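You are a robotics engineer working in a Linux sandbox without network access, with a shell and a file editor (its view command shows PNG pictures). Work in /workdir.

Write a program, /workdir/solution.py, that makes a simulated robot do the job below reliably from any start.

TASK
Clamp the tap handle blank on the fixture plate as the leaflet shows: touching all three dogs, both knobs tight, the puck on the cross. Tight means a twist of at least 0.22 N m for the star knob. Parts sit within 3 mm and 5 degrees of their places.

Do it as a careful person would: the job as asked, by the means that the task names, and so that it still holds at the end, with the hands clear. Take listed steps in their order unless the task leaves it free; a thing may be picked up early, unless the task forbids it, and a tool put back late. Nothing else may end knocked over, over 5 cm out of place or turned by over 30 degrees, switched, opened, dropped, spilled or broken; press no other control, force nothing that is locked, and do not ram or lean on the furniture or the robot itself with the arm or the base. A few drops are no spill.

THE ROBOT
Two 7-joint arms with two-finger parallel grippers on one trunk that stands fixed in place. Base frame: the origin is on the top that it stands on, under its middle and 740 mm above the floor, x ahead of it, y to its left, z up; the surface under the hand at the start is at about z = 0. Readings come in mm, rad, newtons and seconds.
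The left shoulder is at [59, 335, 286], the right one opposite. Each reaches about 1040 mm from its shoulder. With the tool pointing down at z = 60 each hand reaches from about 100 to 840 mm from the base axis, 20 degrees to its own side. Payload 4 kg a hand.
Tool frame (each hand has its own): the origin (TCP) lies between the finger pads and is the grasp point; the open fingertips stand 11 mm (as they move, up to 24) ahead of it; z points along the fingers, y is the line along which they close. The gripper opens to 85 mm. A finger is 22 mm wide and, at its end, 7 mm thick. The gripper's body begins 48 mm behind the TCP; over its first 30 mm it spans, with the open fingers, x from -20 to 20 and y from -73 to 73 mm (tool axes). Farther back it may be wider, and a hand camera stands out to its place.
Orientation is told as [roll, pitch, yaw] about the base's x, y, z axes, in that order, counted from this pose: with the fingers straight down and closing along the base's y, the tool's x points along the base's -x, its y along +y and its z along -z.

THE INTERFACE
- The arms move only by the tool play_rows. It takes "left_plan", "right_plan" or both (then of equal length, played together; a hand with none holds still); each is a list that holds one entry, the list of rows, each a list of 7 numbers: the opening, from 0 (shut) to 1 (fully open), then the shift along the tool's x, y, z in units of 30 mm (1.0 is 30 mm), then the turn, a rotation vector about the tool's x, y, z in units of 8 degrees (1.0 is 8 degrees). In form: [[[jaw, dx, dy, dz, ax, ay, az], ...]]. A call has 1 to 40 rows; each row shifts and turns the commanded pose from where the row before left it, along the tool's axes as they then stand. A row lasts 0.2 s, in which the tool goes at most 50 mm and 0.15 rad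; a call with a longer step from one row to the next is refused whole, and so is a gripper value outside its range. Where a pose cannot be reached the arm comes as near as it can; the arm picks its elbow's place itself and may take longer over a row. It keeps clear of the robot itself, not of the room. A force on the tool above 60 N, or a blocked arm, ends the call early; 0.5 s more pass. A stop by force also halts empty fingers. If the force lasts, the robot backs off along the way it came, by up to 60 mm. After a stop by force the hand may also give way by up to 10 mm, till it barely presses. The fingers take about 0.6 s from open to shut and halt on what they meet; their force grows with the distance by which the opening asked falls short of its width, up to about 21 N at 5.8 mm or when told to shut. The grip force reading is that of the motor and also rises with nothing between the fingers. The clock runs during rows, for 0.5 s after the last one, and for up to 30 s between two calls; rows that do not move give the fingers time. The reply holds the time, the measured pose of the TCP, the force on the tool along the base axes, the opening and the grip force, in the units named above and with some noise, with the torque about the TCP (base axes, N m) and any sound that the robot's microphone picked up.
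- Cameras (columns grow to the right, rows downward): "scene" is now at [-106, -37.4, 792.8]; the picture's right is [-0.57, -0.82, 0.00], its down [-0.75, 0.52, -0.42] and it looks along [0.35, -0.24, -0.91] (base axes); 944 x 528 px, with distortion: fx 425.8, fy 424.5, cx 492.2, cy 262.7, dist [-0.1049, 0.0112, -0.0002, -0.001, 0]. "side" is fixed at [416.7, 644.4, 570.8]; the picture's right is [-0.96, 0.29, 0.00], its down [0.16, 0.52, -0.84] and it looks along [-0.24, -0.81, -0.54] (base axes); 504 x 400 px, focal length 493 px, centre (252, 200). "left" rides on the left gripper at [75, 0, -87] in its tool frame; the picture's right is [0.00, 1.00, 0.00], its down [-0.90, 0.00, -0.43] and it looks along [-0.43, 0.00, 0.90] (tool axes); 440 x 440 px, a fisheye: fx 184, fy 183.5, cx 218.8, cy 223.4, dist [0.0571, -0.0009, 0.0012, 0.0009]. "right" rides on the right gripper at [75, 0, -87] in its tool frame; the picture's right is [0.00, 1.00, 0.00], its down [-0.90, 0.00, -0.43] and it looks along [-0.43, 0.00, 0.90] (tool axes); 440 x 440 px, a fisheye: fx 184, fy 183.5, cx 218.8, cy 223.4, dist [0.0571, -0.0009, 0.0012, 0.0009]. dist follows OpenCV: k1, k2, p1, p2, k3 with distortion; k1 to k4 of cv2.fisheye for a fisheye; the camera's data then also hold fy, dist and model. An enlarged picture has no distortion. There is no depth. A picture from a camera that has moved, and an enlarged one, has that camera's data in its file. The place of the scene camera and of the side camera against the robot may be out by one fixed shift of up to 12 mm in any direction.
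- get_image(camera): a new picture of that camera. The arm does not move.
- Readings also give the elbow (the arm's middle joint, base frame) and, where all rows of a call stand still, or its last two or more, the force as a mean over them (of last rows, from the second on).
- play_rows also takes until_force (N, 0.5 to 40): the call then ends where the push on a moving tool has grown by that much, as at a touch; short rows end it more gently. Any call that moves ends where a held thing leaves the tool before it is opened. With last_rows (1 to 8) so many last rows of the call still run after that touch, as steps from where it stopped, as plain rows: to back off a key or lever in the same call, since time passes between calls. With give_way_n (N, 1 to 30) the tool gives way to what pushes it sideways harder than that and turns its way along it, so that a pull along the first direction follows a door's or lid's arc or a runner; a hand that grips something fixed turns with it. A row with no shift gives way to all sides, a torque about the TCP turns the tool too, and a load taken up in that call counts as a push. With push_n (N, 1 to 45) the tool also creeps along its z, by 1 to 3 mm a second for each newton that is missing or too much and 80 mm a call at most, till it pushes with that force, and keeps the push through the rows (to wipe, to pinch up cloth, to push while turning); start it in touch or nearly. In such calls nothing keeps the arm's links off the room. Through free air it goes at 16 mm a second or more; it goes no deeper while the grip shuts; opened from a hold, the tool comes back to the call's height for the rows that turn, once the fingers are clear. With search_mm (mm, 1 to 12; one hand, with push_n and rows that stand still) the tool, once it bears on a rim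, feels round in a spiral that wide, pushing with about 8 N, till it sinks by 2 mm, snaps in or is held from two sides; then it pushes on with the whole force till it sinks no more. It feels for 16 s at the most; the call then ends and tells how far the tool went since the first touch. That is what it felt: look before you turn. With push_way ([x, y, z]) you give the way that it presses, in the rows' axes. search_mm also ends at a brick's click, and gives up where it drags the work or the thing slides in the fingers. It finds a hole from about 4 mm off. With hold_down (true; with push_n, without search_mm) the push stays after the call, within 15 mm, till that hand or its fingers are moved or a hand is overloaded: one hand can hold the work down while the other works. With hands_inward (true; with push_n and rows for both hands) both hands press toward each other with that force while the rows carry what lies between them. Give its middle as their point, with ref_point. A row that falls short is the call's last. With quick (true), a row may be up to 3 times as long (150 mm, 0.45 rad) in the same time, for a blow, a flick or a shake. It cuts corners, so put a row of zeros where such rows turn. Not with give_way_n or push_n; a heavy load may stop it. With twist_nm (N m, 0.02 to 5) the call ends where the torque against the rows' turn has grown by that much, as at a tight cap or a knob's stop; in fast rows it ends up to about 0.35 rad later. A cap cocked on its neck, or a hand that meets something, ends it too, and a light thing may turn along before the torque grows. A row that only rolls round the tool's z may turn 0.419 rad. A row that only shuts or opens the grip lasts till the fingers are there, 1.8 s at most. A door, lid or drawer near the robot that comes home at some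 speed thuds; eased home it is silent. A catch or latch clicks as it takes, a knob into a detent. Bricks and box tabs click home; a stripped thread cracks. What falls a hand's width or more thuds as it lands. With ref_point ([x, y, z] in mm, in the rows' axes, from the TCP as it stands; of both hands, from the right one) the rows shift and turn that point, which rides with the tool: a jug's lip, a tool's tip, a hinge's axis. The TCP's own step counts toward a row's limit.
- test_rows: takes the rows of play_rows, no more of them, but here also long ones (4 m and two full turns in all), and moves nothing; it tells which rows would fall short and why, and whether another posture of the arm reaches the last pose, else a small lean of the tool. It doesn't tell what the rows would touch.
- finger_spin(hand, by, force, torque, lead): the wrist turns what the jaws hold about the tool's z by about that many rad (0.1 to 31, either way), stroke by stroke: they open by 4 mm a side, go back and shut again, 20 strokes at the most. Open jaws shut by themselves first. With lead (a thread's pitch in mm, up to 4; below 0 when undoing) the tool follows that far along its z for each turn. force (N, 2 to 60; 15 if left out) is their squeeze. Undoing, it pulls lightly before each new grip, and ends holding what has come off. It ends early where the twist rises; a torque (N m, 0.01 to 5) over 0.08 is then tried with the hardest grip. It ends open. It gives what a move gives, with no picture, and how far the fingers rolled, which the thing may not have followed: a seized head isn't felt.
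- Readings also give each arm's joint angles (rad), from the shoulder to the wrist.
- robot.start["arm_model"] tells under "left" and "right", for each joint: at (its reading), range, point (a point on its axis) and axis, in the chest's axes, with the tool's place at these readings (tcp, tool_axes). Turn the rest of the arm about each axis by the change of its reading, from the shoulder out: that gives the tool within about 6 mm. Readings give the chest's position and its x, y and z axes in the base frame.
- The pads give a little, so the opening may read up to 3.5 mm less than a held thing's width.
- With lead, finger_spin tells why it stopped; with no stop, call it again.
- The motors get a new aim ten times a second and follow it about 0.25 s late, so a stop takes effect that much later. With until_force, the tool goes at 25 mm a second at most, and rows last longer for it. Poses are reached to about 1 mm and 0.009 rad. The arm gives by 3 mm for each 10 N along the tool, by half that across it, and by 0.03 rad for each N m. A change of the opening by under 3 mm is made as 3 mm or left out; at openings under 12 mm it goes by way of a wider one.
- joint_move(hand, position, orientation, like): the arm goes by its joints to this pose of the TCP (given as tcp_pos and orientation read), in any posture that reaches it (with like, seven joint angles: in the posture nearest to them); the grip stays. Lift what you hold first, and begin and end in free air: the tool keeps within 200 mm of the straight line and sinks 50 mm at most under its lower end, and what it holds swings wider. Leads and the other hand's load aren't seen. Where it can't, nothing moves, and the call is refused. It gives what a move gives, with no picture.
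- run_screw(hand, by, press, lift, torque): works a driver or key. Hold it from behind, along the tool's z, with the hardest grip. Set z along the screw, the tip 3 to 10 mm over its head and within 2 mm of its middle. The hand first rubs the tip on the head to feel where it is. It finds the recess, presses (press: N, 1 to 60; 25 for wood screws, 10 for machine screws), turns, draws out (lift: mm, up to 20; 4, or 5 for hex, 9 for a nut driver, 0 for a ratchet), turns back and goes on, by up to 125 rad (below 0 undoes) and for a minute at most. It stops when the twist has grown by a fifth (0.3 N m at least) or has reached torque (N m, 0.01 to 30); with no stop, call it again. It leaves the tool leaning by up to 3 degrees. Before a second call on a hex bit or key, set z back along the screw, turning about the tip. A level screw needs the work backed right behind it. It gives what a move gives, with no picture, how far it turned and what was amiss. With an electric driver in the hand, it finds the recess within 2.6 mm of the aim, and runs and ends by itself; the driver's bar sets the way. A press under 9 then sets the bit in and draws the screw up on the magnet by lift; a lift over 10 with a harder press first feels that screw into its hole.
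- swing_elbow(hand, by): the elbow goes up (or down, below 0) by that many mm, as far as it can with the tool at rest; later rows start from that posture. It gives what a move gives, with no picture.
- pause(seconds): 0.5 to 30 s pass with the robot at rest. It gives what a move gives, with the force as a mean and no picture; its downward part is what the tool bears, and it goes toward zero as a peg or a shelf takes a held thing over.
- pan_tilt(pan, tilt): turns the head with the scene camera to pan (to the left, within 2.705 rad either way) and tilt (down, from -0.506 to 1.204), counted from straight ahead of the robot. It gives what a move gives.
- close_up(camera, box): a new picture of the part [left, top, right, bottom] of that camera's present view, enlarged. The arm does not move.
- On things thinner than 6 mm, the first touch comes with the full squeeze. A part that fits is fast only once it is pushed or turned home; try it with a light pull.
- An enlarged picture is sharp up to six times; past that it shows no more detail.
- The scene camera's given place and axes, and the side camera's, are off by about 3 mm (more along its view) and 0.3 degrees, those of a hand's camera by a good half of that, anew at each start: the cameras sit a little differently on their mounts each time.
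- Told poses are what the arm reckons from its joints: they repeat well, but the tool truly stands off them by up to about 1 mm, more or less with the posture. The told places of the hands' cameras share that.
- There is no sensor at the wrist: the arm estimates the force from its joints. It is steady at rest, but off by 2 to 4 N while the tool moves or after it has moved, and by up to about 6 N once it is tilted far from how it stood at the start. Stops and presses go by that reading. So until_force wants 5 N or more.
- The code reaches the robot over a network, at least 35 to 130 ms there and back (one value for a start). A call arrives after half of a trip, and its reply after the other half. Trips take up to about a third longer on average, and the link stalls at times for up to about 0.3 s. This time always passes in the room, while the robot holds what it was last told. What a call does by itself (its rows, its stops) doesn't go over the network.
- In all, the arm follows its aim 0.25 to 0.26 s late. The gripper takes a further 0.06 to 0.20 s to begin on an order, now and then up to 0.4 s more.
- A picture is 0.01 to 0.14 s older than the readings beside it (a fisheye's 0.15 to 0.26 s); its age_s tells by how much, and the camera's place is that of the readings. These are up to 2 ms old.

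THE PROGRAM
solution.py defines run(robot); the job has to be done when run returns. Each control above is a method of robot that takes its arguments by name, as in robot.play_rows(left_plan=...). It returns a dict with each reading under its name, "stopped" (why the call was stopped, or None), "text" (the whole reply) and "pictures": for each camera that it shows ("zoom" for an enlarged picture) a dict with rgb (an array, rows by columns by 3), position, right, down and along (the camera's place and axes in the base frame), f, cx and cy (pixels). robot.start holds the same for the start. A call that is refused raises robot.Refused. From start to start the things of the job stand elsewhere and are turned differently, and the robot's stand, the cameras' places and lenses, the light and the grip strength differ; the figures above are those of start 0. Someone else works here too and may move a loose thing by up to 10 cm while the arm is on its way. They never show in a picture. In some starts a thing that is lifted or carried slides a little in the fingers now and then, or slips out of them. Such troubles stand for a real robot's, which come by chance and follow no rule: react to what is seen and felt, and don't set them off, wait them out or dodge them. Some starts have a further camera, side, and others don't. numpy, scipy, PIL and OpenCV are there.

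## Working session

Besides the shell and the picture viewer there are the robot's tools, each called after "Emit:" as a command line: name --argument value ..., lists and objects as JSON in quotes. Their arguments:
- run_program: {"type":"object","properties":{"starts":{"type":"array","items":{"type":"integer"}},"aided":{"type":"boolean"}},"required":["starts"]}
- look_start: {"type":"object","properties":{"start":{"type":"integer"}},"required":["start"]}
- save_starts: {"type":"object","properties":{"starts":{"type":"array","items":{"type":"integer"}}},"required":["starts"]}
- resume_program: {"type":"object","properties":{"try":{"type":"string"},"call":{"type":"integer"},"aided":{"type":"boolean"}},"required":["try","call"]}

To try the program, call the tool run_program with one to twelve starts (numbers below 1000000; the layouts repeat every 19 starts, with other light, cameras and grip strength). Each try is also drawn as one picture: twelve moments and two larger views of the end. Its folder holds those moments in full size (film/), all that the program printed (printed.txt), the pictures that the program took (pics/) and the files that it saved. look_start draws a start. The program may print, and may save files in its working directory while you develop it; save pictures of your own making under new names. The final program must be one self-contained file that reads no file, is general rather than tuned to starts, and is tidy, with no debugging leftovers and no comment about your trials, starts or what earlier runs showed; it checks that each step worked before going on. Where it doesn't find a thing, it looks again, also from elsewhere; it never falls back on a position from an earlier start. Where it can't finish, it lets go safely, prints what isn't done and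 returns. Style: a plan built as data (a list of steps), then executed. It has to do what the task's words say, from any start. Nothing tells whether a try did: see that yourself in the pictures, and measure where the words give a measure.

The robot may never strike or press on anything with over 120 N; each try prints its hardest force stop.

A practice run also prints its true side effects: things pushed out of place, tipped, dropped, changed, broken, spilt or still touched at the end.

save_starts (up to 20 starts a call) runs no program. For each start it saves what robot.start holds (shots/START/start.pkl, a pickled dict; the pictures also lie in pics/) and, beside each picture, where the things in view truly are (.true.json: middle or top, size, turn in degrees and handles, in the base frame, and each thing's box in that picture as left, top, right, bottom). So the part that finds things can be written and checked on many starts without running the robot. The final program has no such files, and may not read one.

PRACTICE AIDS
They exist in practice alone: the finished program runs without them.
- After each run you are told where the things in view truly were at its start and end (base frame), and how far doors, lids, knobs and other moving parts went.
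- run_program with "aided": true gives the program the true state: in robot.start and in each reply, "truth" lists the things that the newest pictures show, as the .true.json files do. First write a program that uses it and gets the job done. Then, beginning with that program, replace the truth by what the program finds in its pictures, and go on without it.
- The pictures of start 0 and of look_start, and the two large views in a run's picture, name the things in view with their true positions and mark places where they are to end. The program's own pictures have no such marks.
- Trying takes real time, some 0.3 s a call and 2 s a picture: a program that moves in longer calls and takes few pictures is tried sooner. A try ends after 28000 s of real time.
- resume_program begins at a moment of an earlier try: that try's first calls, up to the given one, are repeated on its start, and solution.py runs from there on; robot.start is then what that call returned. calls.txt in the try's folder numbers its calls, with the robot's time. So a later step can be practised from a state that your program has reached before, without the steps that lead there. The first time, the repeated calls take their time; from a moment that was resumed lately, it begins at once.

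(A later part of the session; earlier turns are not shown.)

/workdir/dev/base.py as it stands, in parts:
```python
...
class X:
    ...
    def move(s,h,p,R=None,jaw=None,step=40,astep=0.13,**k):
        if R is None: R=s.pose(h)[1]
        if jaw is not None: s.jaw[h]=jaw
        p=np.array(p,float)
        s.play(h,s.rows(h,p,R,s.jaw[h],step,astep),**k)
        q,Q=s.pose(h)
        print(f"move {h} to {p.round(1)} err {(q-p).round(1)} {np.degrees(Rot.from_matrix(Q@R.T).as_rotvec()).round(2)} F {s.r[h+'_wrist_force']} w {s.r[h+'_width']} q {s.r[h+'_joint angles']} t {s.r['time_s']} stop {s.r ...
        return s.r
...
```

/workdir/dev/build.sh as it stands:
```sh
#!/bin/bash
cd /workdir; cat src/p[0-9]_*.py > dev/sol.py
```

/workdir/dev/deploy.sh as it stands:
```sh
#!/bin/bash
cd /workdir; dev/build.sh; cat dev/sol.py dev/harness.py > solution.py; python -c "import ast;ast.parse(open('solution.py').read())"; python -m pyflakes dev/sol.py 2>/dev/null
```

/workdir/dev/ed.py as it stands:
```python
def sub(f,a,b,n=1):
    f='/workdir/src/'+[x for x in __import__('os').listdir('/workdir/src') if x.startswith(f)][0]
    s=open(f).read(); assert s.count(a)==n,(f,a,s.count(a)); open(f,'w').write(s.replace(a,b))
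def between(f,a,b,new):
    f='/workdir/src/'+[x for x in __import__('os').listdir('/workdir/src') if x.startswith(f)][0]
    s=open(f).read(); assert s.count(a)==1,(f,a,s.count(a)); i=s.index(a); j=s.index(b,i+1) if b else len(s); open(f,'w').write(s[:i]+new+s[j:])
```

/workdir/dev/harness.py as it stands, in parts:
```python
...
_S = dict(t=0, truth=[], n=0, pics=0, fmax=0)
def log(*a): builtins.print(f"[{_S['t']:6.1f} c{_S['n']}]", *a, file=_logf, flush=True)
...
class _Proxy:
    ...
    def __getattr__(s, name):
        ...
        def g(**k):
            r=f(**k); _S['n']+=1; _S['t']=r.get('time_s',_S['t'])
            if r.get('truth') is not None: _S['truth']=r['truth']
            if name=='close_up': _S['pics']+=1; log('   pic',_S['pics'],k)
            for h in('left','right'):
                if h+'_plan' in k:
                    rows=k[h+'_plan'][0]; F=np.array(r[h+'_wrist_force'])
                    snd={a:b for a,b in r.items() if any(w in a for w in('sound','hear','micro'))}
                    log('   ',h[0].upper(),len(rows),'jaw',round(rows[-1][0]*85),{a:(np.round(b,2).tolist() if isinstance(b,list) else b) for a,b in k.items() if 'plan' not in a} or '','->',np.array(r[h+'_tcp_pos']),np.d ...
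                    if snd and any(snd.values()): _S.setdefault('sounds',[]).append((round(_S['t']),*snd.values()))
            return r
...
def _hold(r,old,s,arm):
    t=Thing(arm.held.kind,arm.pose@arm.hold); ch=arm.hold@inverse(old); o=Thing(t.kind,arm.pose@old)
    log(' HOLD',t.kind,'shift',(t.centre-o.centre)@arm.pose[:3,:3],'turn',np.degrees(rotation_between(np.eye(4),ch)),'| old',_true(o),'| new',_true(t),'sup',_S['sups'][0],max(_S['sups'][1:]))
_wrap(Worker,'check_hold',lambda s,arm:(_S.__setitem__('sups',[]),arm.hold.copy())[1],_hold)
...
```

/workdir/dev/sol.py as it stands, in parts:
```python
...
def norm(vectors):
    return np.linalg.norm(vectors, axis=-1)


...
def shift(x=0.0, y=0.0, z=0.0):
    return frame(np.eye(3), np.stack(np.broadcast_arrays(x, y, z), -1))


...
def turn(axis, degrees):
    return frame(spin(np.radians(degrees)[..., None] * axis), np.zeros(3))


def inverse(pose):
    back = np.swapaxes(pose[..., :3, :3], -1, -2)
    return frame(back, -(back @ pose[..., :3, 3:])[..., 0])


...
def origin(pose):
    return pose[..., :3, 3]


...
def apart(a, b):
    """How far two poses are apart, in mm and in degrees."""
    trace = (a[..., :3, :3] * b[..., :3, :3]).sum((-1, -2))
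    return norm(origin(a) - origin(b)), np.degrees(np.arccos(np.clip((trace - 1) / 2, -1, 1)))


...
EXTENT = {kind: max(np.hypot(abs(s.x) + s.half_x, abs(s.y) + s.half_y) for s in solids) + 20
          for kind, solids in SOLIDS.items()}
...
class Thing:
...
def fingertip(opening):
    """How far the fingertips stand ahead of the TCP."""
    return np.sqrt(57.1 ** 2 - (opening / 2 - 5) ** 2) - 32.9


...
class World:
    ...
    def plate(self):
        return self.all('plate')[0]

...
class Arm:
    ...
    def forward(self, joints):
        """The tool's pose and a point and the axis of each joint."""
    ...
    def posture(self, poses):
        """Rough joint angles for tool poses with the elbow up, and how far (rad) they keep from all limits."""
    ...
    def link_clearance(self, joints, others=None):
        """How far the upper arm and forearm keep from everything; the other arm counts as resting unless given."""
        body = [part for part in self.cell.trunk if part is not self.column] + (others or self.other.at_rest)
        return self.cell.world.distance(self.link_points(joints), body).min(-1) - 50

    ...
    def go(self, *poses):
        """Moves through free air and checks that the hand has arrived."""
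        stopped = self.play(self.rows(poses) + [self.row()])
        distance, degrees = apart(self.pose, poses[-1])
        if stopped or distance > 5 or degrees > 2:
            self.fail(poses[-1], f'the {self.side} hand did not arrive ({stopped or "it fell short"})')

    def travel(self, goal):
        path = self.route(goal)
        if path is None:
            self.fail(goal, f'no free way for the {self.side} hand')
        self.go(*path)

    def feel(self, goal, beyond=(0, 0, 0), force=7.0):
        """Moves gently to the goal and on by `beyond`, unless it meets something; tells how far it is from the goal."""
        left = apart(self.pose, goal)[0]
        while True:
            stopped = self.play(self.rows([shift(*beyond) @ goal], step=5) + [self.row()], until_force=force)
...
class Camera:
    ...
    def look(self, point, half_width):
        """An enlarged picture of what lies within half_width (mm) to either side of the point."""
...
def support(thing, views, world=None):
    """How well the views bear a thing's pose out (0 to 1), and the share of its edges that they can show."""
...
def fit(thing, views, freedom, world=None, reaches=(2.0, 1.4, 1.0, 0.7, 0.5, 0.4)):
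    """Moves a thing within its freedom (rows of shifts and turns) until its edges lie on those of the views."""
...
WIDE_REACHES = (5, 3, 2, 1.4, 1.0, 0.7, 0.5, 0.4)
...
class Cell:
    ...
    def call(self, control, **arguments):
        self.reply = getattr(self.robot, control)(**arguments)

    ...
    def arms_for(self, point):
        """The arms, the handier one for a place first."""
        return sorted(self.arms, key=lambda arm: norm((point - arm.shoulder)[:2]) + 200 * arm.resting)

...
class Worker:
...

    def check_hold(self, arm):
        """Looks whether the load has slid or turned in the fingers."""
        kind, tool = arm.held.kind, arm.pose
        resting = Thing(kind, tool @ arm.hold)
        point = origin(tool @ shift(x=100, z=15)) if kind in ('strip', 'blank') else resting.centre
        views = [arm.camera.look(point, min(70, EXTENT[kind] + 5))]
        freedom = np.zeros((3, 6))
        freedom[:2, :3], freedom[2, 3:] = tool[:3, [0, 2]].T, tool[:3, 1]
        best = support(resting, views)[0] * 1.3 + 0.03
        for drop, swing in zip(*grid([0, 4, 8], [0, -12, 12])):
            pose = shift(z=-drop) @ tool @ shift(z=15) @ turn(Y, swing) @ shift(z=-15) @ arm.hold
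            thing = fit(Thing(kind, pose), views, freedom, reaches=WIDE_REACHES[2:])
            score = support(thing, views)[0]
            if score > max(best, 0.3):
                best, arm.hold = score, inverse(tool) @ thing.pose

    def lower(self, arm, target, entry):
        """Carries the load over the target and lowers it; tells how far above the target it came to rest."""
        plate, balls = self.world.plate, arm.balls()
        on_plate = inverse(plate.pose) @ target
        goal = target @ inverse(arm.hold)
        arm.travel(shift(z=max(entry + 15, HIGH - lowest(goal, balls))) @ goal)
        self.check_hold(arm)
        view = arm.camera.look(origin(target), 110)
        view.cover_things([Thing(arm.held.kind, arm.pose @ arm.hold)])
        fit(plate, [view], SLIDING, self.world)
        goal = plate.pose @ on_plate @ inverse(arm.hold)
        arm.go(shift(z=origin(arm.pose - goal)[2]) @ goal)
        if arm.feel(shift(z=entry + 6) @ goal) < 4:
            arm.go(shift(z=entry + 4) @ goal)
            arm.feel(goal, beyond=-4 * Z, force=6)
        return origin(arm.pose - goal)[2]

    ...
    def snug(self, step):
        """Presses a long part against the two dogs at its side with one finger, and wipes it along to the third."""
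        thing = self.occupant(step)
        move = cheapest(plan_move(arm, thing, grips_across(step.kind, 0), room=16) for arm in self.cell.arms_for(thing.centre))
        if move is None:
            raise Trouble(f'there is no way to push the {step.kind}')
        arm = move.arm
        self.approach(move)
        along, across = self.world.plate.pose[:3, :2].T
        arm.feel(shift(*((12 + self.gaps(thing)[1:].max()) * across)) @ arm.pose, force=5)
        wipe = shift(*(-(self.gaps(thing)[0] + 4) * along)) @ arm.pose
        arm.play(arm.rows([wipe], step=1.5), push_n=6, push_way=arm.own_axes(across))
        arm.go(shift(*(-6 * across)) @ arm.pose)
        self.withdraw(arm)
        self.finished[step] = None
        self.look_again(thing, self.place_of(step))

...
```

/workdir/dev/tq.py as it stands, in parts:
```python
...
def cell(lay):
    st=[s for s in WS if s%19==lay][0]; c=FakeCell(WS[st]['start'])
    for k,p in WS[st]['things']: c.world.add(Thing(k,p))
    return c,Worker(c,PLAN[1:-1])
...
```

View /tmp/a.png

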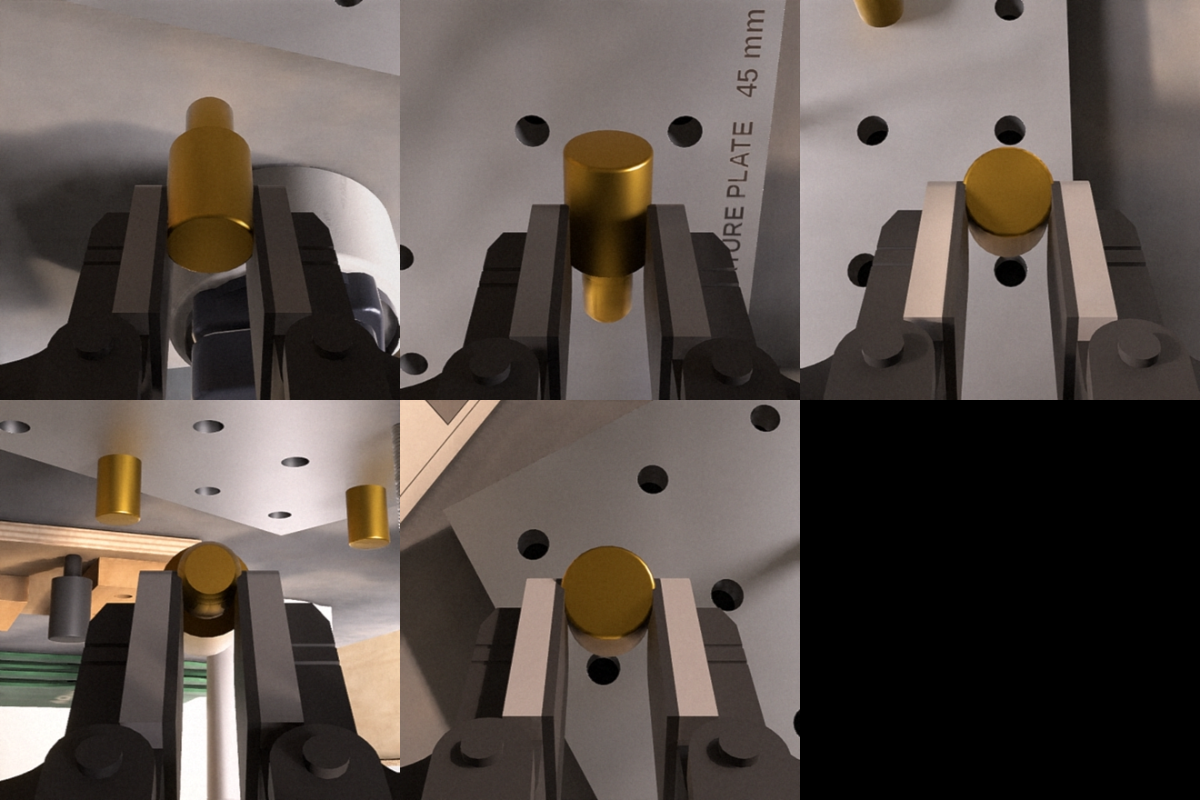

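```bash
cd /workdir/dev; python - <<'E'
from ed import *
between('p8','    def check_hold(self, arm):','    def lower(', '''    def check_hold(self, arm):
        """Looks whether the load has slid or turned in the fingers."""
        kind, tool = arm.held.kind, arm.pose
        resting = Thing(kind, tool @ arm.hold)
        point = origin(tool @ shift(x=100, z=15)) if kind in ('strip', 'blank') else resting.centre
        views = [arm.camera.look(point, min(70, EXTENT[kind] + 5))]
        freedom = np.zeros((4, 6))
        freedom[:3, :3], freedom[3, 3:] = tool[:3, :3].T, tool[:3, 1]
        rated = []
        for drop, swing, turns in [(0, 0, False), *itertools.product((0, 4, 8), (0, -12, 12), [True])]:
            pose = shift(z=-drop) @ tool @ shift(z=15) @ turn(Y, swing) @ shift(z=-15) @ arm.hold
            thing = fit(Thing(kind, pose), views, freedom[:3 + turns], reaches=WIDE_REACHES[2:])
            rated.append((support(thing, views)[0] * (1 if turns else 1.2), thing))
        score, thing = max(rated, key=lambda item: item[0])
        aside = (thing.centre - resting.centre) @ tool[:3, 1]
        hold = shift(y=-aside) @ inverse(tool) @ thing.pose
        distance, degrees = apart(hold, arm.hold)
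        if score > 0.3 and (distance > 1.5 or degrees > 2):
            arm.hold = hold

''')
sub('p8','''        along, across = self.world.plate.pose[:3, :2].T
''','''        along, across = self.world.plate.pose[:3, :2].T
        arm.feel(arm.pose @ shift(z=fingertip(move.width) - fingertip(move.opening)))
''')
sub('p3','''            if (growth or wanted.min() > 0) and self.link_clearance(joints, others).min() > 0 \\
''','''            links = self.link_clearance(joints, others)
            if (growth or wanted.min() > 0) and links.min() > min(0, links[0] - 10) \\
''')
sub('p3','''        self.go(*path)

''','''        self.go(*path)
        elbows = self.forward(np.array([self.joints, self.posture(goal)[0]]))[1][:, 3]
        if norm(elbows[1] - elbows[0]) > 90:
            self.cell.call('swing_elbow', hand=self.side, by=float(elbows[1, 2] - elbows[0, 2] + 10))

''')
sub('p7','+ 200 * arm.resting','+ 300 * arm.resting')
E
python - <<'E'
s=open('/workdir/dev/harness.py').read()
s=s.replace("""            if name=='close_up':""","""            if name=='swing_elbow': log('   SWING',k,np.array(r[k['hand']+'_joint angles']),np.array(r[k['hand']+'_elbow']),np.array(r[k['hand']+'_tcp_pos']),r['stopped'])
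            if name=='close_up':""")
s=s.replace("'sup',_S['sups'][0],max(_S['sups'][1:]))","'sup',_S['sups'][0],max(_S['sups'][1:]),'pic',_S['pics'])")
open('/workdir/dev/harness.py','w').write(s)
E
./deploy.sh
```

```text
(no output)
```

Emit:
run_program --starts '[16,9,4,6]' --aided true

```text
start 16: the program ran to its end; ended at 868 s after 506 calls; force stops 0; side effects: none; picture: runs/021_start16/film.png
truly, at the start (base frame, mm): fixture plate middle [220.0, -200.0, 35.0], turned -90.0 degrees; brass stop dog middle [287.0, 19.0, 30.0], turned -143.0 degrees; brass stop dog middle [193.0, -8.0, 18.0], turned 140.0 degrees; brass stop dog middle [211.0, 26.0, 30.0], turned 59.0 degrees; fiberboard spoil strip middle [260.0, -605.0, 26.0], turned 0.0 degrees; walnut tap handle blank middle [260.0, -518.0, 34.0], turned 0.0 degrees; touch-off puck middle [352.0, 7.0, 16.0], turned 43.0 degrees; heel post middle [180.0, 91.0, 35.0], turned -139.0 degrees; clamp bar middle [200.0, -440.0, 28.0], turned -90.0 degrees; heel post middle [291.0, 163.0, 35.0], turned 172.0 degrees; clamp bar middle [320.0, -440.0, 28.0], turned -90.0 degrees; star knob middle [260.0, 103.0, 24.0], turned 178.0 degrees; star knob middle [351.0, 95.0, 12.0], turned -174.0 degrees; fixture leaflet middle [502.0, -162.0, 133.0], turned -94.0 degrees; pin board middle [225.0, 100.0, 14.0], turned -88.0 degrees
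truly, at the end (base frame, mm): fixture plate middle [220.0, -200.0, 35.0], turned -90.0 degrees; brass stop dog middle [245.0, -64.0, 22.0], turned -79.0 degrees; brass stop dog middle [290.0, -289.0, 22.0], turned 148.0 degrees; brass stop dog middle [290.0, -154.0, 22.0], turned 45.0 degrees; fiberboard spoil strip middle [255.0, -197.0, 22.0], turned 90.0 degrees; walnut tap handle blank middle [255.0, -198.0, 38.0], turned 90.0 degrees; touch-off puck middle [254.0, -198.0, 58.0], turned -55.0 degrees; heel post middle [155.0, -289.0, 27.0], turned -126.0 degrees; clamp bar middle [196.0, -290.0, 56.0], turned -90.0 degrees; heel post middle [155.0, -109.0, 27.0], turned -130.0 degrees; clamp bar middle [196.0, -110.0, 56.0], turned -90.0 degrees; star knob middle [200.0, -110.0, 73.0], turned -135.0 degrees; star knob middle [200.0, -290.0, 73.0], turned -68.0 degrees; folded green t-shirt middle [94.0, 616.0, 29.0], turned -89.0 degrees; stock board middle [260.0, -520.0, 11.0], turned -90.0 degrees; folded green t-shirt middle [111.0, 621.0, 9.0], turned -91.0 degrees
260s Trouble with "snug the strip at (-2, 34.5)": the left hand did not arrive (it fell short)
731s Trouble with "tighten the knob at (90, -20)": row 1 steps farther than a row can; nothing moved
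867s The blank is clamped.
sim 867s real 1477s cpu 29s calls 505 pics 119 mem 221

start 9: the program ran to its end; ended at 230 s after 141 calls; force stops 0; side effects: none; picture: runs/021_start9/film.png
truly, at the start (base frame, mm): fixture plate middle [266.0, -75.0, 35.0], turned -26.0 degrees; brass stop dog middle [246.0, 235.0, 30.0], turned -98.0 degrees; brass stop dog middle [263.0, 349.0, 30.0], turned 93.0 degrees; brass stop dog middle [312.0, 189.0, 30.0], turned -41.0 degrees; fiberboard spoil strip middle [325.0, -498.0, 26.0], turned 0.0 degrees; walnut tap handle blank middle [325.0, -411.0, 34.0], turned 0.0 degrees; touch-off puck middle [206.0, 357.0, 16.0], turned 81.0 degrees; heel post middle [317.0, 246.0, 35.0], turned -98.0 degrees; clamp bar middle [266.0, -333.0, 28.0], turned -90.0 degrees; heel post middle [244.0, 168.0, 35.0], turned 126.0 degrees; clamp bar middle [386.0, -334.0, 28.0], turned -90.0 degrees; star knob middle [367.0, 325.0, 24.0], turned -45.0 degrees; star knob middle [388.0, 225.0, 24.0], turned -75.0 degrees; fixture leaflet middle [560.0, -50.0, 133.0], turned -90.0 degrees; pin board middle [290.0, 250.0, 14.0], turned -90.0 degrees; green t-shirt middle [548.0, 728.0, 48.0], its own corners (two of the hem, then the upper outer ends) [[642.0, 736.0, 7.0], [537.0, 708.0, 6.0], [629.0, 857.0, 16.0], [617.0, 668.0, 5.0]], the middle of its top edge [438.0, 760.0, 9.0], 12% lying open
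truly, at the end (base frame, mm): fixture plate middle [266.0, -75.0, 35.0], turned -26.0 degrees; brass stop dog middle [243.0, 270.0, 20.0], turned -173.0 degrees; brass stop dog middle [256.0, 7.0, 22.0], turned -8.0 degrees; brass stop dog middle [156.0, 6.0, 22.0], turned -60.0 degrees; fiberboard spoil strip middle [325.0, -498.0, 26.0], turned 0.0 degrees; walnut tap handle blank middle [325.0, -411.0, 34.0], turned 0.0 degrees; touch-off puck middle [206.0, 357.0, 16.0], turned 81.0 degrees; heel post middle [317.0, 246.0, 35.0], turned -98.0 degrees; clamp bar middle [266.0, -333.0, 28.0], turned -90.0 degrees; heel post middle [244.0, 168.0, 35.0], turned 126.0 degrees; clamp bar middle [386.0, -334.0, 28.0], turned -90.0 degrees; star knob middle [367.0, 325.0, 24.0], turned -45.0 degrees; star knob middle [388.0, 225.0, 24.0], turned -75.0 degrees; blue towel middle [172.0, -647.0, 24.0], its own corners [[167.0, -592.0, 1.0], [44.0, -625.0, 15.0], [166.0, -695.0, 48.0], [298.0, -560.0, 1.0]], 22% lying open; folded green t-shirt middle [144.0, 766.0, 29.0], turned -89.0 degrees; folded green t-shirt middle [161.0, 771.0, 9.0], turned -91.0 degrees
24s Trouble with "survey the plate at (0, 0)": the left hand did not arrive (it fell short)
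215s Trouble with "put the dog at (90, 70)": the dog slipped out of the fingers
222s Trouble with "put the dog at (90, 70)": there is no way to take the dog
222s Trouble with "put the dog at (90, 70)": there is no way to take the dog
222s Trouble with "put the dog at (90, 70)": there is no way to take the dog
222s Trouble with "put the dog at (90, 70)": there is no way to take the dog
222s Trouble with "put the dog at (90, 70)": there is no way to take the dog
222s Trouble with "put the dog at (90, 70)": there is no way to take the dog
222s Trouble with "put the dog at (90, 70)": there is no way to take the dog
230s Not done: put the dog at (90, 70); put the strip at (-2, 34.5); snug the strip at (-2, 34.5); put the blank at (-2, 34.5); snug the blank at (-2, 34.5); put the post at (-90, -65); put the post at (90
sim 230s real 366s cpu 30s calls 141 pics 59 mem 221

start 4: the program ran to its end; ended at 863 s after 481 calls; force stops 0; side effects: none; picture: runs/021_start4/film.png
truly, at the start (base frame, mm): fixture plate middle [270.0, -150.0, 35.0], turned -90.0 degrees; brass stop dog middle [413.0, 222.0, 18.0], turned -102.0 degrees; brass stop dog middle [332.0, 171.0, 30.0], turned -69.0 degrees; brass stop dog middle [366.0, 61.0, 30.0], turned -9.0 degrees; fiberboard spoil strip middle [310.0, -539.0, 26.0], turned 1.0 degrees; walnut tap handle blank middle [308.0, -452.0, 34.0], turned 1.0 degrees; touch-off puck middle [245.0, 193.0, 20.0], turned 67.0 degrees; heel post middle [167.0, 201.0, 23.0], turned 128.0 degrees; clamp bar middle [247.0, -375.0, 28.0], turned -89.0 degrees; heel post middle [427.0, 177.0, 14.0], turned -74.0 degrees; clamp bar middle [367.0, -373.0, 28.0], turned -89.0 degrees; star knob middle [194.0,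 261.0, 12.0], turned -75.0 degrees; star knob middle [277.0, 59.0, 24.0], turned -34.0 degrees; fixture leaflet middle [568.0, -98.0, 133.0], turned -88.0 degrees; pin board middle [290.0, 150.0, 14.0], turned -90.0 degrees; green t-shirt middle [548.0, 628.0, 48.0], its own corners (two of the hem, then the upper outer ends) [[642.0, 636.0, 7.0], [537.0, 609.0, 6.0], [628.0, 757.0, 16.0], [617.0, 568.0, 5.0]], the middle of its top edge [437.0, 660.0, 9.0], 12% lying open
truly, at the end (base frame, mm): fixture plate middle [270.0, -149.0, 35.0], turned -90.0 degrees; brass stop dog middle [340.0, -238.0, 22.0], turned -171.0 degrees; brass stop dog middle [340.0, -103.0, 22.0], turned -105.0 degrees; brass stop dog middle [295.0, -14.0, 22.0], turned 1.0 degrees; fiberboard spoil strip middle [304.0, -147.0, 22.0], turned 90.0 degrees; walnut tap handle blank middle [304.0, -147.0, 38.0], turned 90.0 degrees; touch-off puck middle [245.0, 193.0, 20.0], turned 67.0 degrees; heel post middle [204.0, -59.0, 27.0], turned 146.0 degrees; clamp bar middle [246.0, -239.0, 56.0], turned -90.0 degrees; heel post middle [205.0, -239.0, 27.0], turned -68.0 degrees; clamp bar middle [246.0, -59.0, 56.0], turned -90.0 degrees; star knob middle [249.0, -59.0, 73.0], turned -146.0 degrees; star knob middle [250.0, -239.0, 73.0], turned -66.0 degrees; folded green t-shirt middle [143.0, 666.0, 29.0], turned -89.0 degrees; blue towel middle [172.0, -747.0, 24.0], its own corners [[168.0, -692.0, 1.0], [44.0, -725.0, 15.0], [167.0, -795.0, 48.0], [299.0, -660.0, 1.0]], 22% lying open; folded green t-shirt middle [160.0, 671.0, 9.0], turned -91.0 degrees
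212s Trouble with "put the strip at (-2, 34.5)": something has moved at the strip
258s Trouble with "snug the strip at (-2, 34.5)": the left hand did not arrive (it fell short)
270s Trouble with "snug the strip at (-2, 34.5)": something has moved at the strip
756s Trouble with "tighten the knob at (90, -20)": the knob is not tight on its bar
858s Trouble with "put the puck at (-2, 34.5)": there is no way to take the puck
858s Trouble with "put the puck at (-2, 34.5)": there is no way to take the puck
858s Trouble with "put the puck at (-2, 34.5)": there is no way to take the puck
858s Trouble with "put the puck at (-2, 34.5)": there is no way to take the puck
858s Trouble with "put the puck at (-2, 34.5)": there is no way to take the puck
858s Trouble with "put the puck at (-2, 34.5)": there is no way to take the puck
858s Trouble with "put the puck at (-2, 34.5)": there is no way to take the puck
858s Trouble with "put the puck at (-2, 34.5)": there is no way to take the puck
863s Not done: put the puck at (-2, 34.5); check the plate at (0, 0)
sim 863s real 1471s cpu 30s calls 481 pics 118 mem 221

start 6: the program ran to its end; ended at 519 s after 313 calls; force stops 0; side effects: none; picture: runs/021_start6/film.png
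truly, at the start (base frame, mm): fixture plate middle [232.0, -144.0, 35.0], turned -83.0 degrees; brass stop dog middle [308.0, 258.0, 18.0], turned 156.0 degrees; brass stop dog middle [246.0, 191.0, 30.0], turned 11.0 degrees; brass stop dog middle [340.0, 53.0, 30.0], turned -25.0 degrees; fiberboard spoil strip middle [298.0, -567.0, 26.0], turned -4.0 degrees; walnut tap handle blank middle [304.0, -480.0, 34.0], turned -4.0 degrees; touch-off puck middle [290.0, 102.0, 20.0], turned 100.0 degrees; heel post middle [415.0, 44.0, 23.0], turned 45.0 degrees; clamp bar middle [249.0, -399.0, 28.0], turned -94.0 degrees; heel post middle [193.0, 52.0, 35.0], turned 7.0 degrees; clamp bar middle [369.0, -406.0, 28.0], turned -94.0 degrees; star knob middle [389.0, 216.0, 24.0], turned 72.0 degrees; star knob middle [401.0, 114.0, 24.0], turned -97.0 degrees; fixture leaflet middle [573.0, -186.0, 133.0], turned -89.0 degrees; pin board middle [290.0, 150.0, 14.0], turned -90.0 degrees; green t-shirt middle [548.0, 628.0, 48.0], its own corners (two of the hem, then the upper outer ends) [[642.0, 636.0, 7.0], [537.0, 609.0, 6.0], [628.0, 757.0, 16.0], [617.0, 568.0, 5.0]], the middle of its top edge [437.0, 660.0, 9.0], 12% lying open
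truly, at the end (base frame, mm): fixture plate middle [232.0, -144.0, 35.0], turned -83.0 degrees; brass stop dog middle [312.0, -225.0, 22.0], turned -165.0 degrees; brass stop dog middle [297.0, -91.0, 22.0], turned -8.0 degrees; brass stop dog middle [241.0, -7.0, 22.0], turned -58.0 degrees; fiberboard spoil strip middle [267.0, -139.0, 22.0], turned 97.0 degrees; walnut tap handle blank middle [267.0, -139.0, 38.0], turned 96.0 degrees; touch-off puck middle [290.0, 102.0, 20.0], turned 100.0 degrees; heel post middle [157.0, -63.0, 27.0], turned 131.0 degrees; clamp bar middle [249.0, -399.0, 28.0], turned -94.0 degrees; heel post middle [177.0, -241.0, 27.0], turned 79.0 degrees; clamp bar middle [369.0, -406.0, 28.0], turned -94.0 degrees; star knob middle [389.0, 216.0, 24.0], turned 72.0 degrees; star knob middle [401.0, 114.0, 24.0], turned -97.0 degrees; folded green t-shirt middle [143.0, 666.0, 29.0], turned -89.0 degrees; folded green t-shirt middle [160.0, 671.0, 9.0], turned -91.0 degrees; blue towel middle [172.0, -747.0, 24.0], its own corners [[168.0, -692.0, 1.0], [44.0, -725.0, 15.0], [167.0, -795.0, 48.0], [299.0, -660.0, 1.0]], 22% lying open
374s Trouble with "snug the blank at (-2, 34.5)": the right hand did not arrive (it fell short)
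381s Trouble with "snug the blank at (-2, 34.5)": something has moved at the blank
408s Trouble with "snug the blank at (-2, 34.5)": the right hand did not arrive (it fell short)
514s Trouble with "snug the strip at (-2, 34.5)": there is no way to push the strip
514s Trouble with "snug the strip at (-2, 34.5)": there is no way to push the strip
514s Trouble with "snug the strip at (-2, 34.5)": there is no way to push the strip
514s Trouble with "snug the strip at (-2, 34.5)": there is no way to push the strip
514s Trouble with "snug the strip at (-2, 34.5)": there is no way to push the strip
514s Trouble with "snug the strip at (-2, 34.5)": there is no way to push the strip
519s Not done: snug the strip at (-2, 34.5); put the bar at (-90, -20); put the bar at (90, -20); put the knob at (-90, -20); put the knob at (90, -20); tighten the knob at (-90, -20); tighten the knob at 
sim 519s real 778s cpu 26s calls 313 pics 93 mem 221
```

View /workdir/runs/021_start16/film.png

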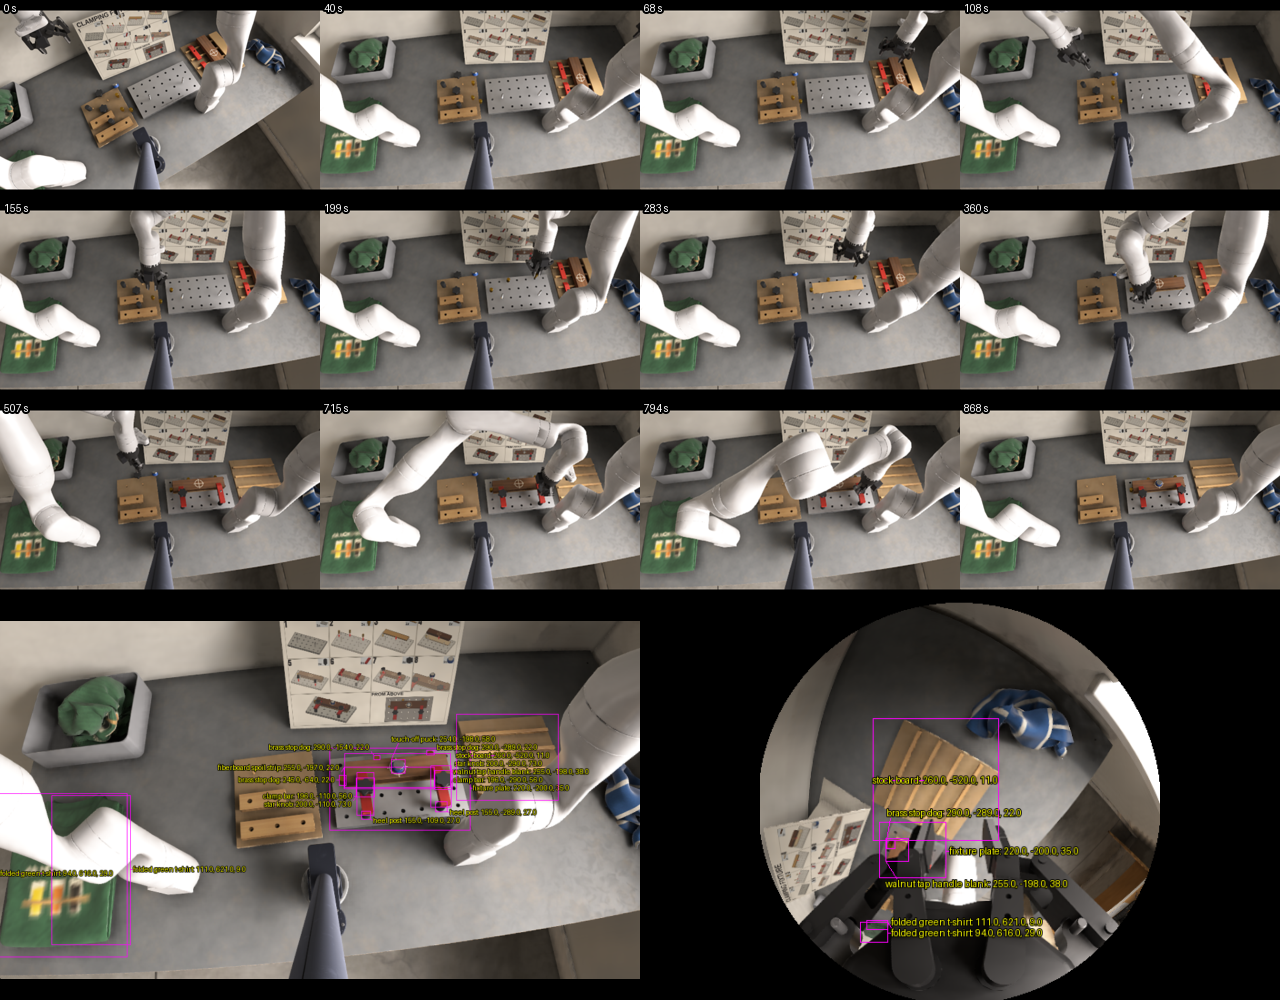

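```bash
cd /workdir; cat > dev/lg.sh <<'E'
#!/bin/bash
# lg.sh run start from to  : log lines between two sim times
awk -v a=$3 -v b=$4 '{t=substr($0,2,6)+0} t>=a&&t<=b' /workdir/runs/$1_start$2/log.txt | grep -v '  pic' | sed -e "s/stopped in row \([0-9]*\) ([a-z]* hand): /STOP\1 /; s/the force on the tool changed.*/force/; s/the torque grew.*/torque/; s/it sank and bears.*/sank/; s/{'until_force': \([0-9.]*\)}/UF\1/; s/  */ /g; s/\[ /[/g; s/ \]/]/g; s/0\.0, //g" | cut -c1-${5:-200}
E
chmod +x dev/lg.sh; dev/lg.sh 021 16 245 300; echo; dev/lg.sh 021 16 600 735 | cut -c1-170 | awk 'NR<32 || NR>75'
```

```text
[250.0 c159] L 33 jaw 71 -> [252.4 -197.7 106.3] [-0.2 0. 89.5] F [-0.7 -0.3 1.3] Tz -0.08 w 71.2 j [1.1 0.8 -0.2 1.3 0.2 1. 0.2] 
[250.0 c160] REVIEW strip moved [-0.4 -0.3 0.] err [0.1 -1. 0.6] trueT0 yaw90.0 [0.43, 0.39, 0.56, 0.39, 0.79] lost []
[252.5 c161] L 9 jaw 71 UF7.0 -> [252. -199.4 67.7] [0.4 -0.1 90.] F [-1.3 0.2 1.9] Tz 0.04 w 71.2 j [1.1 0.9 -0.2 1.4 0.2 0.9 0.2] 
[254.5 c162] L 7 jaw 71 UF7.0 -> [252.4 -199.4 42.1] [-0.1 -0.1 90.] F [-0.7 0.3 3.2] Tz 0.17 w 71.2 j [1.1 0.9 -0.2 1.4 0.2 0.9 0.2] 
[255.5 c163] L 2 jaw 71 UF7.0 -> [252.4 -199.3 37.7] [-0.1 -0.1 90.] F [-0.1 -0.6 3.5] Tz 0.16 w 71.2 j [1.1 0.9 -0.2 1.4 0.2 0.9 0.2] 
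[257.0 c164] L 5 jaw 71 UF5 -> [263.9 -199.9 37.4] [0.3 -0.3 89.8] F [-4.4 1.7 3.1] Tz -0.07 w 72.0 j [1.1 0.9 -0.2 1.4 0.2 0.9 0.2] 
[258.6 c165] L 5 jaw 71 {'push_n': 6, 'push_way': [--1.0, -0.0]} -> [264. -195.6 38.1] [0.2 0.2 89.8] F [-6.9 -1.6 1.8] Tz 0.08 w 72.4 j [1.1 0.9 -0.2 1.4 0.2 0.9 0.2] 
[259.6 c166] L 2 jaw 71 -> [262.9 -193.3 37.7] [-0.2 0.3 89.9] F [-0.1 1.2 2.6] Tz 0.0 w 71.2 j [1.1 0.9 -0.2 1.4 0.2 0.9 0.2] 
[259.6 c166] PRINT Trouble with "snug the strip at (-2, 34.5)": the left hand did not arrive (it fell short)
[260.8 c167] L 3 jaw 71 -> [263. -192.4 104.3] [-0.2 0.2 89.9] F [-0.9 1.3 2.8] Tz -0.03 w 71.2 j [1.1 0.8 -0.3 1.4 0.2 1. 0.2] 
[260.8 c167] STEP snug the strip at (-2, 34.5) cpu 22
[261.8 c168] L 2 jaw 71 -> [251.8 -199.1 106.4] [-0.2 0.1 89.9] F [-1.8 0.8 2.4] Tz -0.05 w 71.2 j [1.1 0.8 -0.3 1.3 0.2 1. 0.2] 
[261.8 c169] REVIEW strip moved [3. 0.3 0.] err [0. -0.7 0.6] trueT0 yaw90.0 [0.47, 0.39, 0.23, 0.49, 0.81] lost []
[264.3 c170] L 9 jaw 71 UF7.0 -> [254.7 -198.8 66.9] [0.4 0. 89.9] F [-0.8 -0.1 4.] Tz 0.05 w 71.2 j [1.1 0.9 -0.2 1.4 0.2 0.9 0.2] 
[266.1 c171] L 6 jaw 71 UF7.0 -> [255.5 -198.7 42.9] [-0.1 0. 90.4] F [-0.9 0.3 3.1] Tz 0.0 w 71.2 j [1.1 0.9 -0.2 1.4 0.2 0.9 0.2] 
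[267.1 c172] L 2 jaw 71 UF7.0 -> [255.6 -198.2 38.3] [-0.1 0. 90.4] F [-0.6 0. 2.6] Tz 0.08 w 71.2 j [1.1 0.9 -0.2 1.4 0.2 0.9 0.2] 
[268.6 c173] L 4 jaw 71 UF5 -> [263.6 -198.5 37.7] [0.2 0. 90.1] F [-2.5 -0.9 2.9] Tz 0.03 w 71.6 j [1.1 0.9 -0.2 1.4 0.2 0.9 0.2] STOP4 force
[269.6 c174] L 2 jaw 71 UF5 -> [264. -198.4 38.] [0. 0. 90.3] F [-6.3 -0.6 2.] Tz 0.04 w 72.0 j [1.1 0.9 -0.2 1.4 0.2 0.9 0.2] 
[271.2 c175] L 5 jaw 71 {'push_n': 6, 'push_way': [0.01, -1.0, 0.0]} -> [263.9 -193.8 38.5] [0. 0.1 90.4] F [-5.4 -2.3 2.4] Tz 0.09 w 72.0 j [1.1 0.9 -0.2 1.4 0.2 0.9 0.2] 
[272.1 c176] L 2 jaw 71 -> [261.5 -192. 38.3] [0. 0.1 90.4] F [-0.4 -0.2 2.6] Tz 0.09 w 71.2 j [1.1 0.9 -0.2 1.4 0.2 0.9 0.2] 
[273.3 c177] L 3 jaw 71 -> [261. -191.9 103.5] [-0.2 0.1 90.4] F [-1. 0.3 2.2] Tz -0.15 w 71.2 j [1.1 0.8 -0.3 1.4 0.2 1. 0.2] 
[273.3 c177] INSPECT strip [255. -196.6 22.] T0.0 h-90.1 {'expected': True}
[279.3 c178] L 27 jaw 71 -> [229.5 624.8 338.4] [0.3 0.1 -120.1] F [0.4 -0.9 2.2] Tz -0.09 w 71.2 j [-0.3 0.1 0.8 1.7 -0.1 1.4 0.1] 
[282.7 c179] R 14 jaw 64 -> [296.8 -220.6 179.8] [0. 0. 149.8] F [0.1 -1.6 -0.8] Tz 0.1 w 64.3 j [0.2 0.1 -0.2 2.2 0. 0.8 -1.] 
[285.4 c181] R 10 jaw 64 -> [251.1 -128.1 180.2] [0. -0.2 -149.8] F [1.2 -2.2 -1.1] Tz 0.08 w 64.3 j [0.4 0.1 -0.4 2.2 0.1 0.8 -0.4] 
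[285.4 c182] found strip [254.7 -196.4 21.2] T0.0 h-90.1 err [-0.3 0.6 -0.8] trueT0 yaw90.0 [0.63]
[285.4 c182] AGAIN [-0.21, 0.34, 0.28]
[285.4 c182] STEP put the blank at (-2, 34.5) cpu 22
[285.4 c182] PICK right blank [259.7 -517.8 33.5] T0.0 h-0.1 cost 4.0 width 55 lean 16 16 to [252. -199.6 26.]
[289.3 c183] R 12 jaw 64 -> [282.4 -517.3 111.] [0. -15.7 -180.] F [1.3 -2.4 0.1] Tz -0.19 w 64.3 j [-0.5 0.4 0. 2.1 0.2 0.8 0.4] 
[289.3 c184] REVIEW blank moved [0.2 0. 0.] err [-0.1 0.2 -0.5] trueT0 yaw0.0 [0.65, 0.55, 0.46, 0.0] lost []
[292.0 c185] R 10 jaw 64 UF7.0 -> [271.2 -517.3 72.3] [-0.1 -16.2 180.] F [-0.9 -1.9 -0.3] Tz 0.06 w 64.0 j [-0.5 0.5 0.1 2.2 0.2 0.7 0.4] 
[293.8 c186] R 6 jaw 64 UF7.0 -> [264.7 -518.3 47.9] [-0.1 -16.2 180.] F [-0.7 -1. -0.3] Tz 0.02 w 64.0 j [-0.5 0.6 0.1 2.2 0.2 0.6 0.4] 
[295.5 c187] R 1 jaw 0 -> [264.2 -518.1 47.8] [-0.1 -15.7 179.8] F [0.1 -0.6 1.] Tz -0.06 w 54.8 j [-0.5 0.6 0.1 2.2 0.2 0.6 0.4] 
[297.4 c188] R 3 jaw 0 -> [264.4 -518.1 115.3] [-0.1 -15.8 179.8] F [0.6 -0.7 -3.7] Tz -0.11 w 54.8 j [-0.5 0.4 0.1 2.1 0.2 0.8 0.5] 

[602.3 c358] R 10 jaw 50 -> [200.6 -108.5 101.] [-0.2 0.1 -30.9] F [0.9 -0.2 -2.6] Tz 0.04 w 50.4 j [0.1 0.9 -1.5 2.3 1.1 1.1 0.4] 
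[603.8 c359] R 1 jaw 0 -> [200.5 -109.7 100.9] [-0.5 0. -30.9] F [-0.6 -1.8 -0.2] Tz 0.05 w 37.6 j [0.1 0.9 -1.5 2.3 1.1 1.1 0.4] 
[607.8 c360] R 10 jaw 0 {'twist_nm': 0.25} -> [200.1 -109.5 100.1] [-0.2 0. 88.8] F [-0.3 -4. -1.5] Tz 0.05 w 37.6 j [1.6 0.3 0.8 2.4 -0.5 0.5 -2.1] 
[609.6 c361] R 1 jaw 50 -> [200.4 -109.4 100.2] [-0.2 -0.1 88.5] F [0.3 -1.1 -1.6] Tz 0.02 w 50.4 j [1.6 0.3 0.8 2.4 -0.5 0.5 -2.1] 
[613.2 c362] R 10 jaw 50 -> [200.5 -108.6 99.5] [0. 0.3 -31.] F [0.2 -1.4 -1.2] Tz 0.16 w 50.4 j [0.1 0.9 -1.5 2.4 1.1 1.1 0.3] 
[614.9 c363] R 1 jaw 0 -> [200.1 -109.5 99.9] [-0.4 0. -30.9] F [0.7 -3.2 0.8] Tz 0.14 w 37.6 j [0.1 0.9 -1.5 2.4 1.1 1.1 0.3] 
[618.4 c364] R 10 jaw 0 {'twist_nm': 0.25} -> [200. -109.6 99.] [-0.2 -0.1 88.6] F [-3.6 -6.7 -1.] Tz 0.03 w 37.6 j [1.6 0.3 0.8 2.4 -0.5 0.5 -2.1] 
[619.8 c365] R 1 jaw 50 -> [200.3 -109.4 99.] [-0.3 -0.2 88.6] F [0.7 -2.1 -1.9] Tz 0.0 w 50.4 j [1.6 0.3 0.8 2.4 -0.5 0.5 -2.1] 
[623.3 c366] R 10 jaw 50 -> [200.8 -108.3 99.3] [-0.1 0.1 -31.] F [0.4 -1.4 0.4] Tz 0.03 w 50.4 j [0.1 0.8 -1.4 2.4 1. 0.9 0.4] 
[625.0 c367] R 1 jaw 0 -> [200.6 -109.8 99.1] [-0.5 -0.1 -31.2] F [0.7 -5.1 1.] Tz 0.05 w 37.6 j [0.1 0.8 -1.4 2.4 1. 0.9 0.4] 
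[629.3 c368] R 10 jaw 0 {'twist_nm': 0.25} -> [200. -109.2 98.2] [-0.2 -0.2 88.4] F [-0.5 -4.5 0.3] Tz 0.12 w 37.6 j [1.7 0.4 0.9 2.4 -0.6 0.6 -2.] 
[630.6 c369] R 1 jaw 50 -> [200.1 -109.1 98.2] [-0.2 -0.2 88.1] F [1.7 0.1 -0.3] Tz 0.14 w 50.4 j [1.7 0.4 0.9 2.4 -0.6 0.6 -2.] 
[634.9 c370] R 10 jaw 50 -> [200.2 -108.7 98.1] [-0.4 0.1 -31.1] F [-0.3 -1.3 -0.4] Tz 0.05 w 50.4 j [0.1 0.8 -1.4 2.4 1. 1. 0.4] 
[636.6 c371] R 1 jaw 0 -> [200. -109.5 98.4] [-0.8 0. -31.1] F [1.2 -1.8 0.1] Tz 0.03 w 37.6 j [0.1 0.8 -1.4 2.3 1. 1. 0.4] 
[641.4 c372] R 10 jaw 0 {'twist_nm': 0.25} -> [199.9 -109.5 97.6] [-0.4 -0.3 89.1] F [-3. -3.1 -0.3] Tz 0.06 w 37.6 j [1.7 0.4 0.8 2.4 -0.5 0.5 -2.] 
[643.2 c373] R 1 jaw 50 -> [200.2 -109.2 97.6] [-0.5 -0.3 88.6] F [1.3 -2. -1.3] Tz 0.03 w 50.4 j [1.7 0.4 0.8 2.4 -0.5 0.5 -2.] 
[646.7 c374] R 10 jaw 50 -> [200.7 -108.6 97.5] [0.1 0.1 -30.8] F [-0.1 -1.6 -0.5] Tz 0.12 w 50.4 j [0.1 0.8 -1.4 2.4 1. 0.9 0.4] 
[648.4 c375] R 1 jaw 0 -> [199.8 -109.8 97.5] [-0.3 0. -31.1] F [-1.1 -1.7 -0.2] Tz 0.05 w 37.6 j [0.1 0.8 -1.4 2.4 1. 0.9 0.4] 
[652.0 c376] R 10 jaw 0 {'twist_nm': 0.25} -> [199.7 -109.9 96.5] [-0.3 -0.2 88.4] F [2.3 -3.9 -0.4] Tz 0.05 w 37.6 j [1.6 0.3 0.8 2.4 -0.5 0.5 -2.] 
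[653.5 c377] R 1 jaw 50 -> [199.7 -109.9 96.4] [-0.3 -0.2 88.4] F [0.8 -0.3 -0.6] Tz 0.01 w 50.4 j [1.6 0.3 0.8 2.4 -0.5 0.5 -2.] 
[657.3 c378] R 10 jaw 50 -> [199.7 -108.6 96.5] [-0.5 0. -31.1] F [0.2 0.4 -0.7] Tz 0.03 w 50.4 j [0.1 0.8 -1.4 2.4 1. 0.9 0.4] 
[658.3 c379] R 1 jaw 0 -> [199.7 -109.7 95.9] [-0.4 0. -31.1] F [1.6 0.3 -1.9] Tz 0.04 w 37.6 j [0.1 0.8 -1.4 2.4 1. 0.9 0.4] 
[660.2 c380] R 10 jaw 0 {'twist_nm': 0.25} -> [200.1 -109.7 95.5] [-0.4 -0.3 -124.1] F [0.5 -0.2 0.1] Tz -0.18 w 37.6 j [0.5 0.4 -0.6 2.4 0.4 0.5 -0.5] STOP5 torque
[661.2 c381] R 1 jaw 50 -> [200.1 -109.6 95.5] [-0.4 -0.3 -123.5] F [0.7 -0.2 -0.5] Tz 0.13 w 50.4 j [0.5 0.4 -0.6 2.4 0.4 0.5 -0.5] 
[662.2 c382] R 1 jaw 0 -> [200.1 -109.7 95.5] [-0.4 -0.3 -123.5] F [0.2 0.1 -0.8] Tz 0.23 w 37.6 j [0.5 0.4 -0.6 2.4 0.4 0.5 -0.5] 
[666.3 c383] R 25 jaw 0 {'twist_nm': 0.4} -> [200.2 -109.7 95.5] [-0.5 -0.3 -135.] F [0.9 0.7 -0.6] Tz 0.44 w 37.6 j [0.5 0.4 -0.5 2.4 0.4 0.5 -0.6] STOP11 torque
[667.2 c384] R 1 jaw 50 -> [200.2 -109.7 95.5] [-0.5 -0.3 -134.9] F [2. -0.8 -1.] Tz 0.16 w 50.4 j [0.5 0.4 -0.5 2.4 0.4 0.5 -0.6] 
[668.4 c385] R 3 jaw 50 -> [200.7 -110. 160.7] [-0.4 -0.2 -134.9] F [-1. -1.2 -1.5] Tz -0.03 w 50.4 j [0.4 0.2 -0.7 2.3 0.2 0.7 -0.4] 
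[668.4 c385] INSPECT knob [199.8 -109.1 73.5] T0.0 h-134.9 {'expected': True}
[669.8 c386] R 4 jaw 50 -> [213.1 -100.6 172.4] [0.1 -0.1 -150.1] F [-0.7 -2.2 -2.] Tz -0.04 w 50.4 j [0.4 0.2 -0.6 2.2 0.1 0.8 -0.6] 
[672.3 c388] R 9 jaw 50 -> [244.5 -134.7 172.4] [-0.1 0. 149.9] F [-0.1 0. -1.] Tz 0.01 w 50.4 j [0.4 0.1 -0.4 2.2 0.1 0.8 -1.4] 
```

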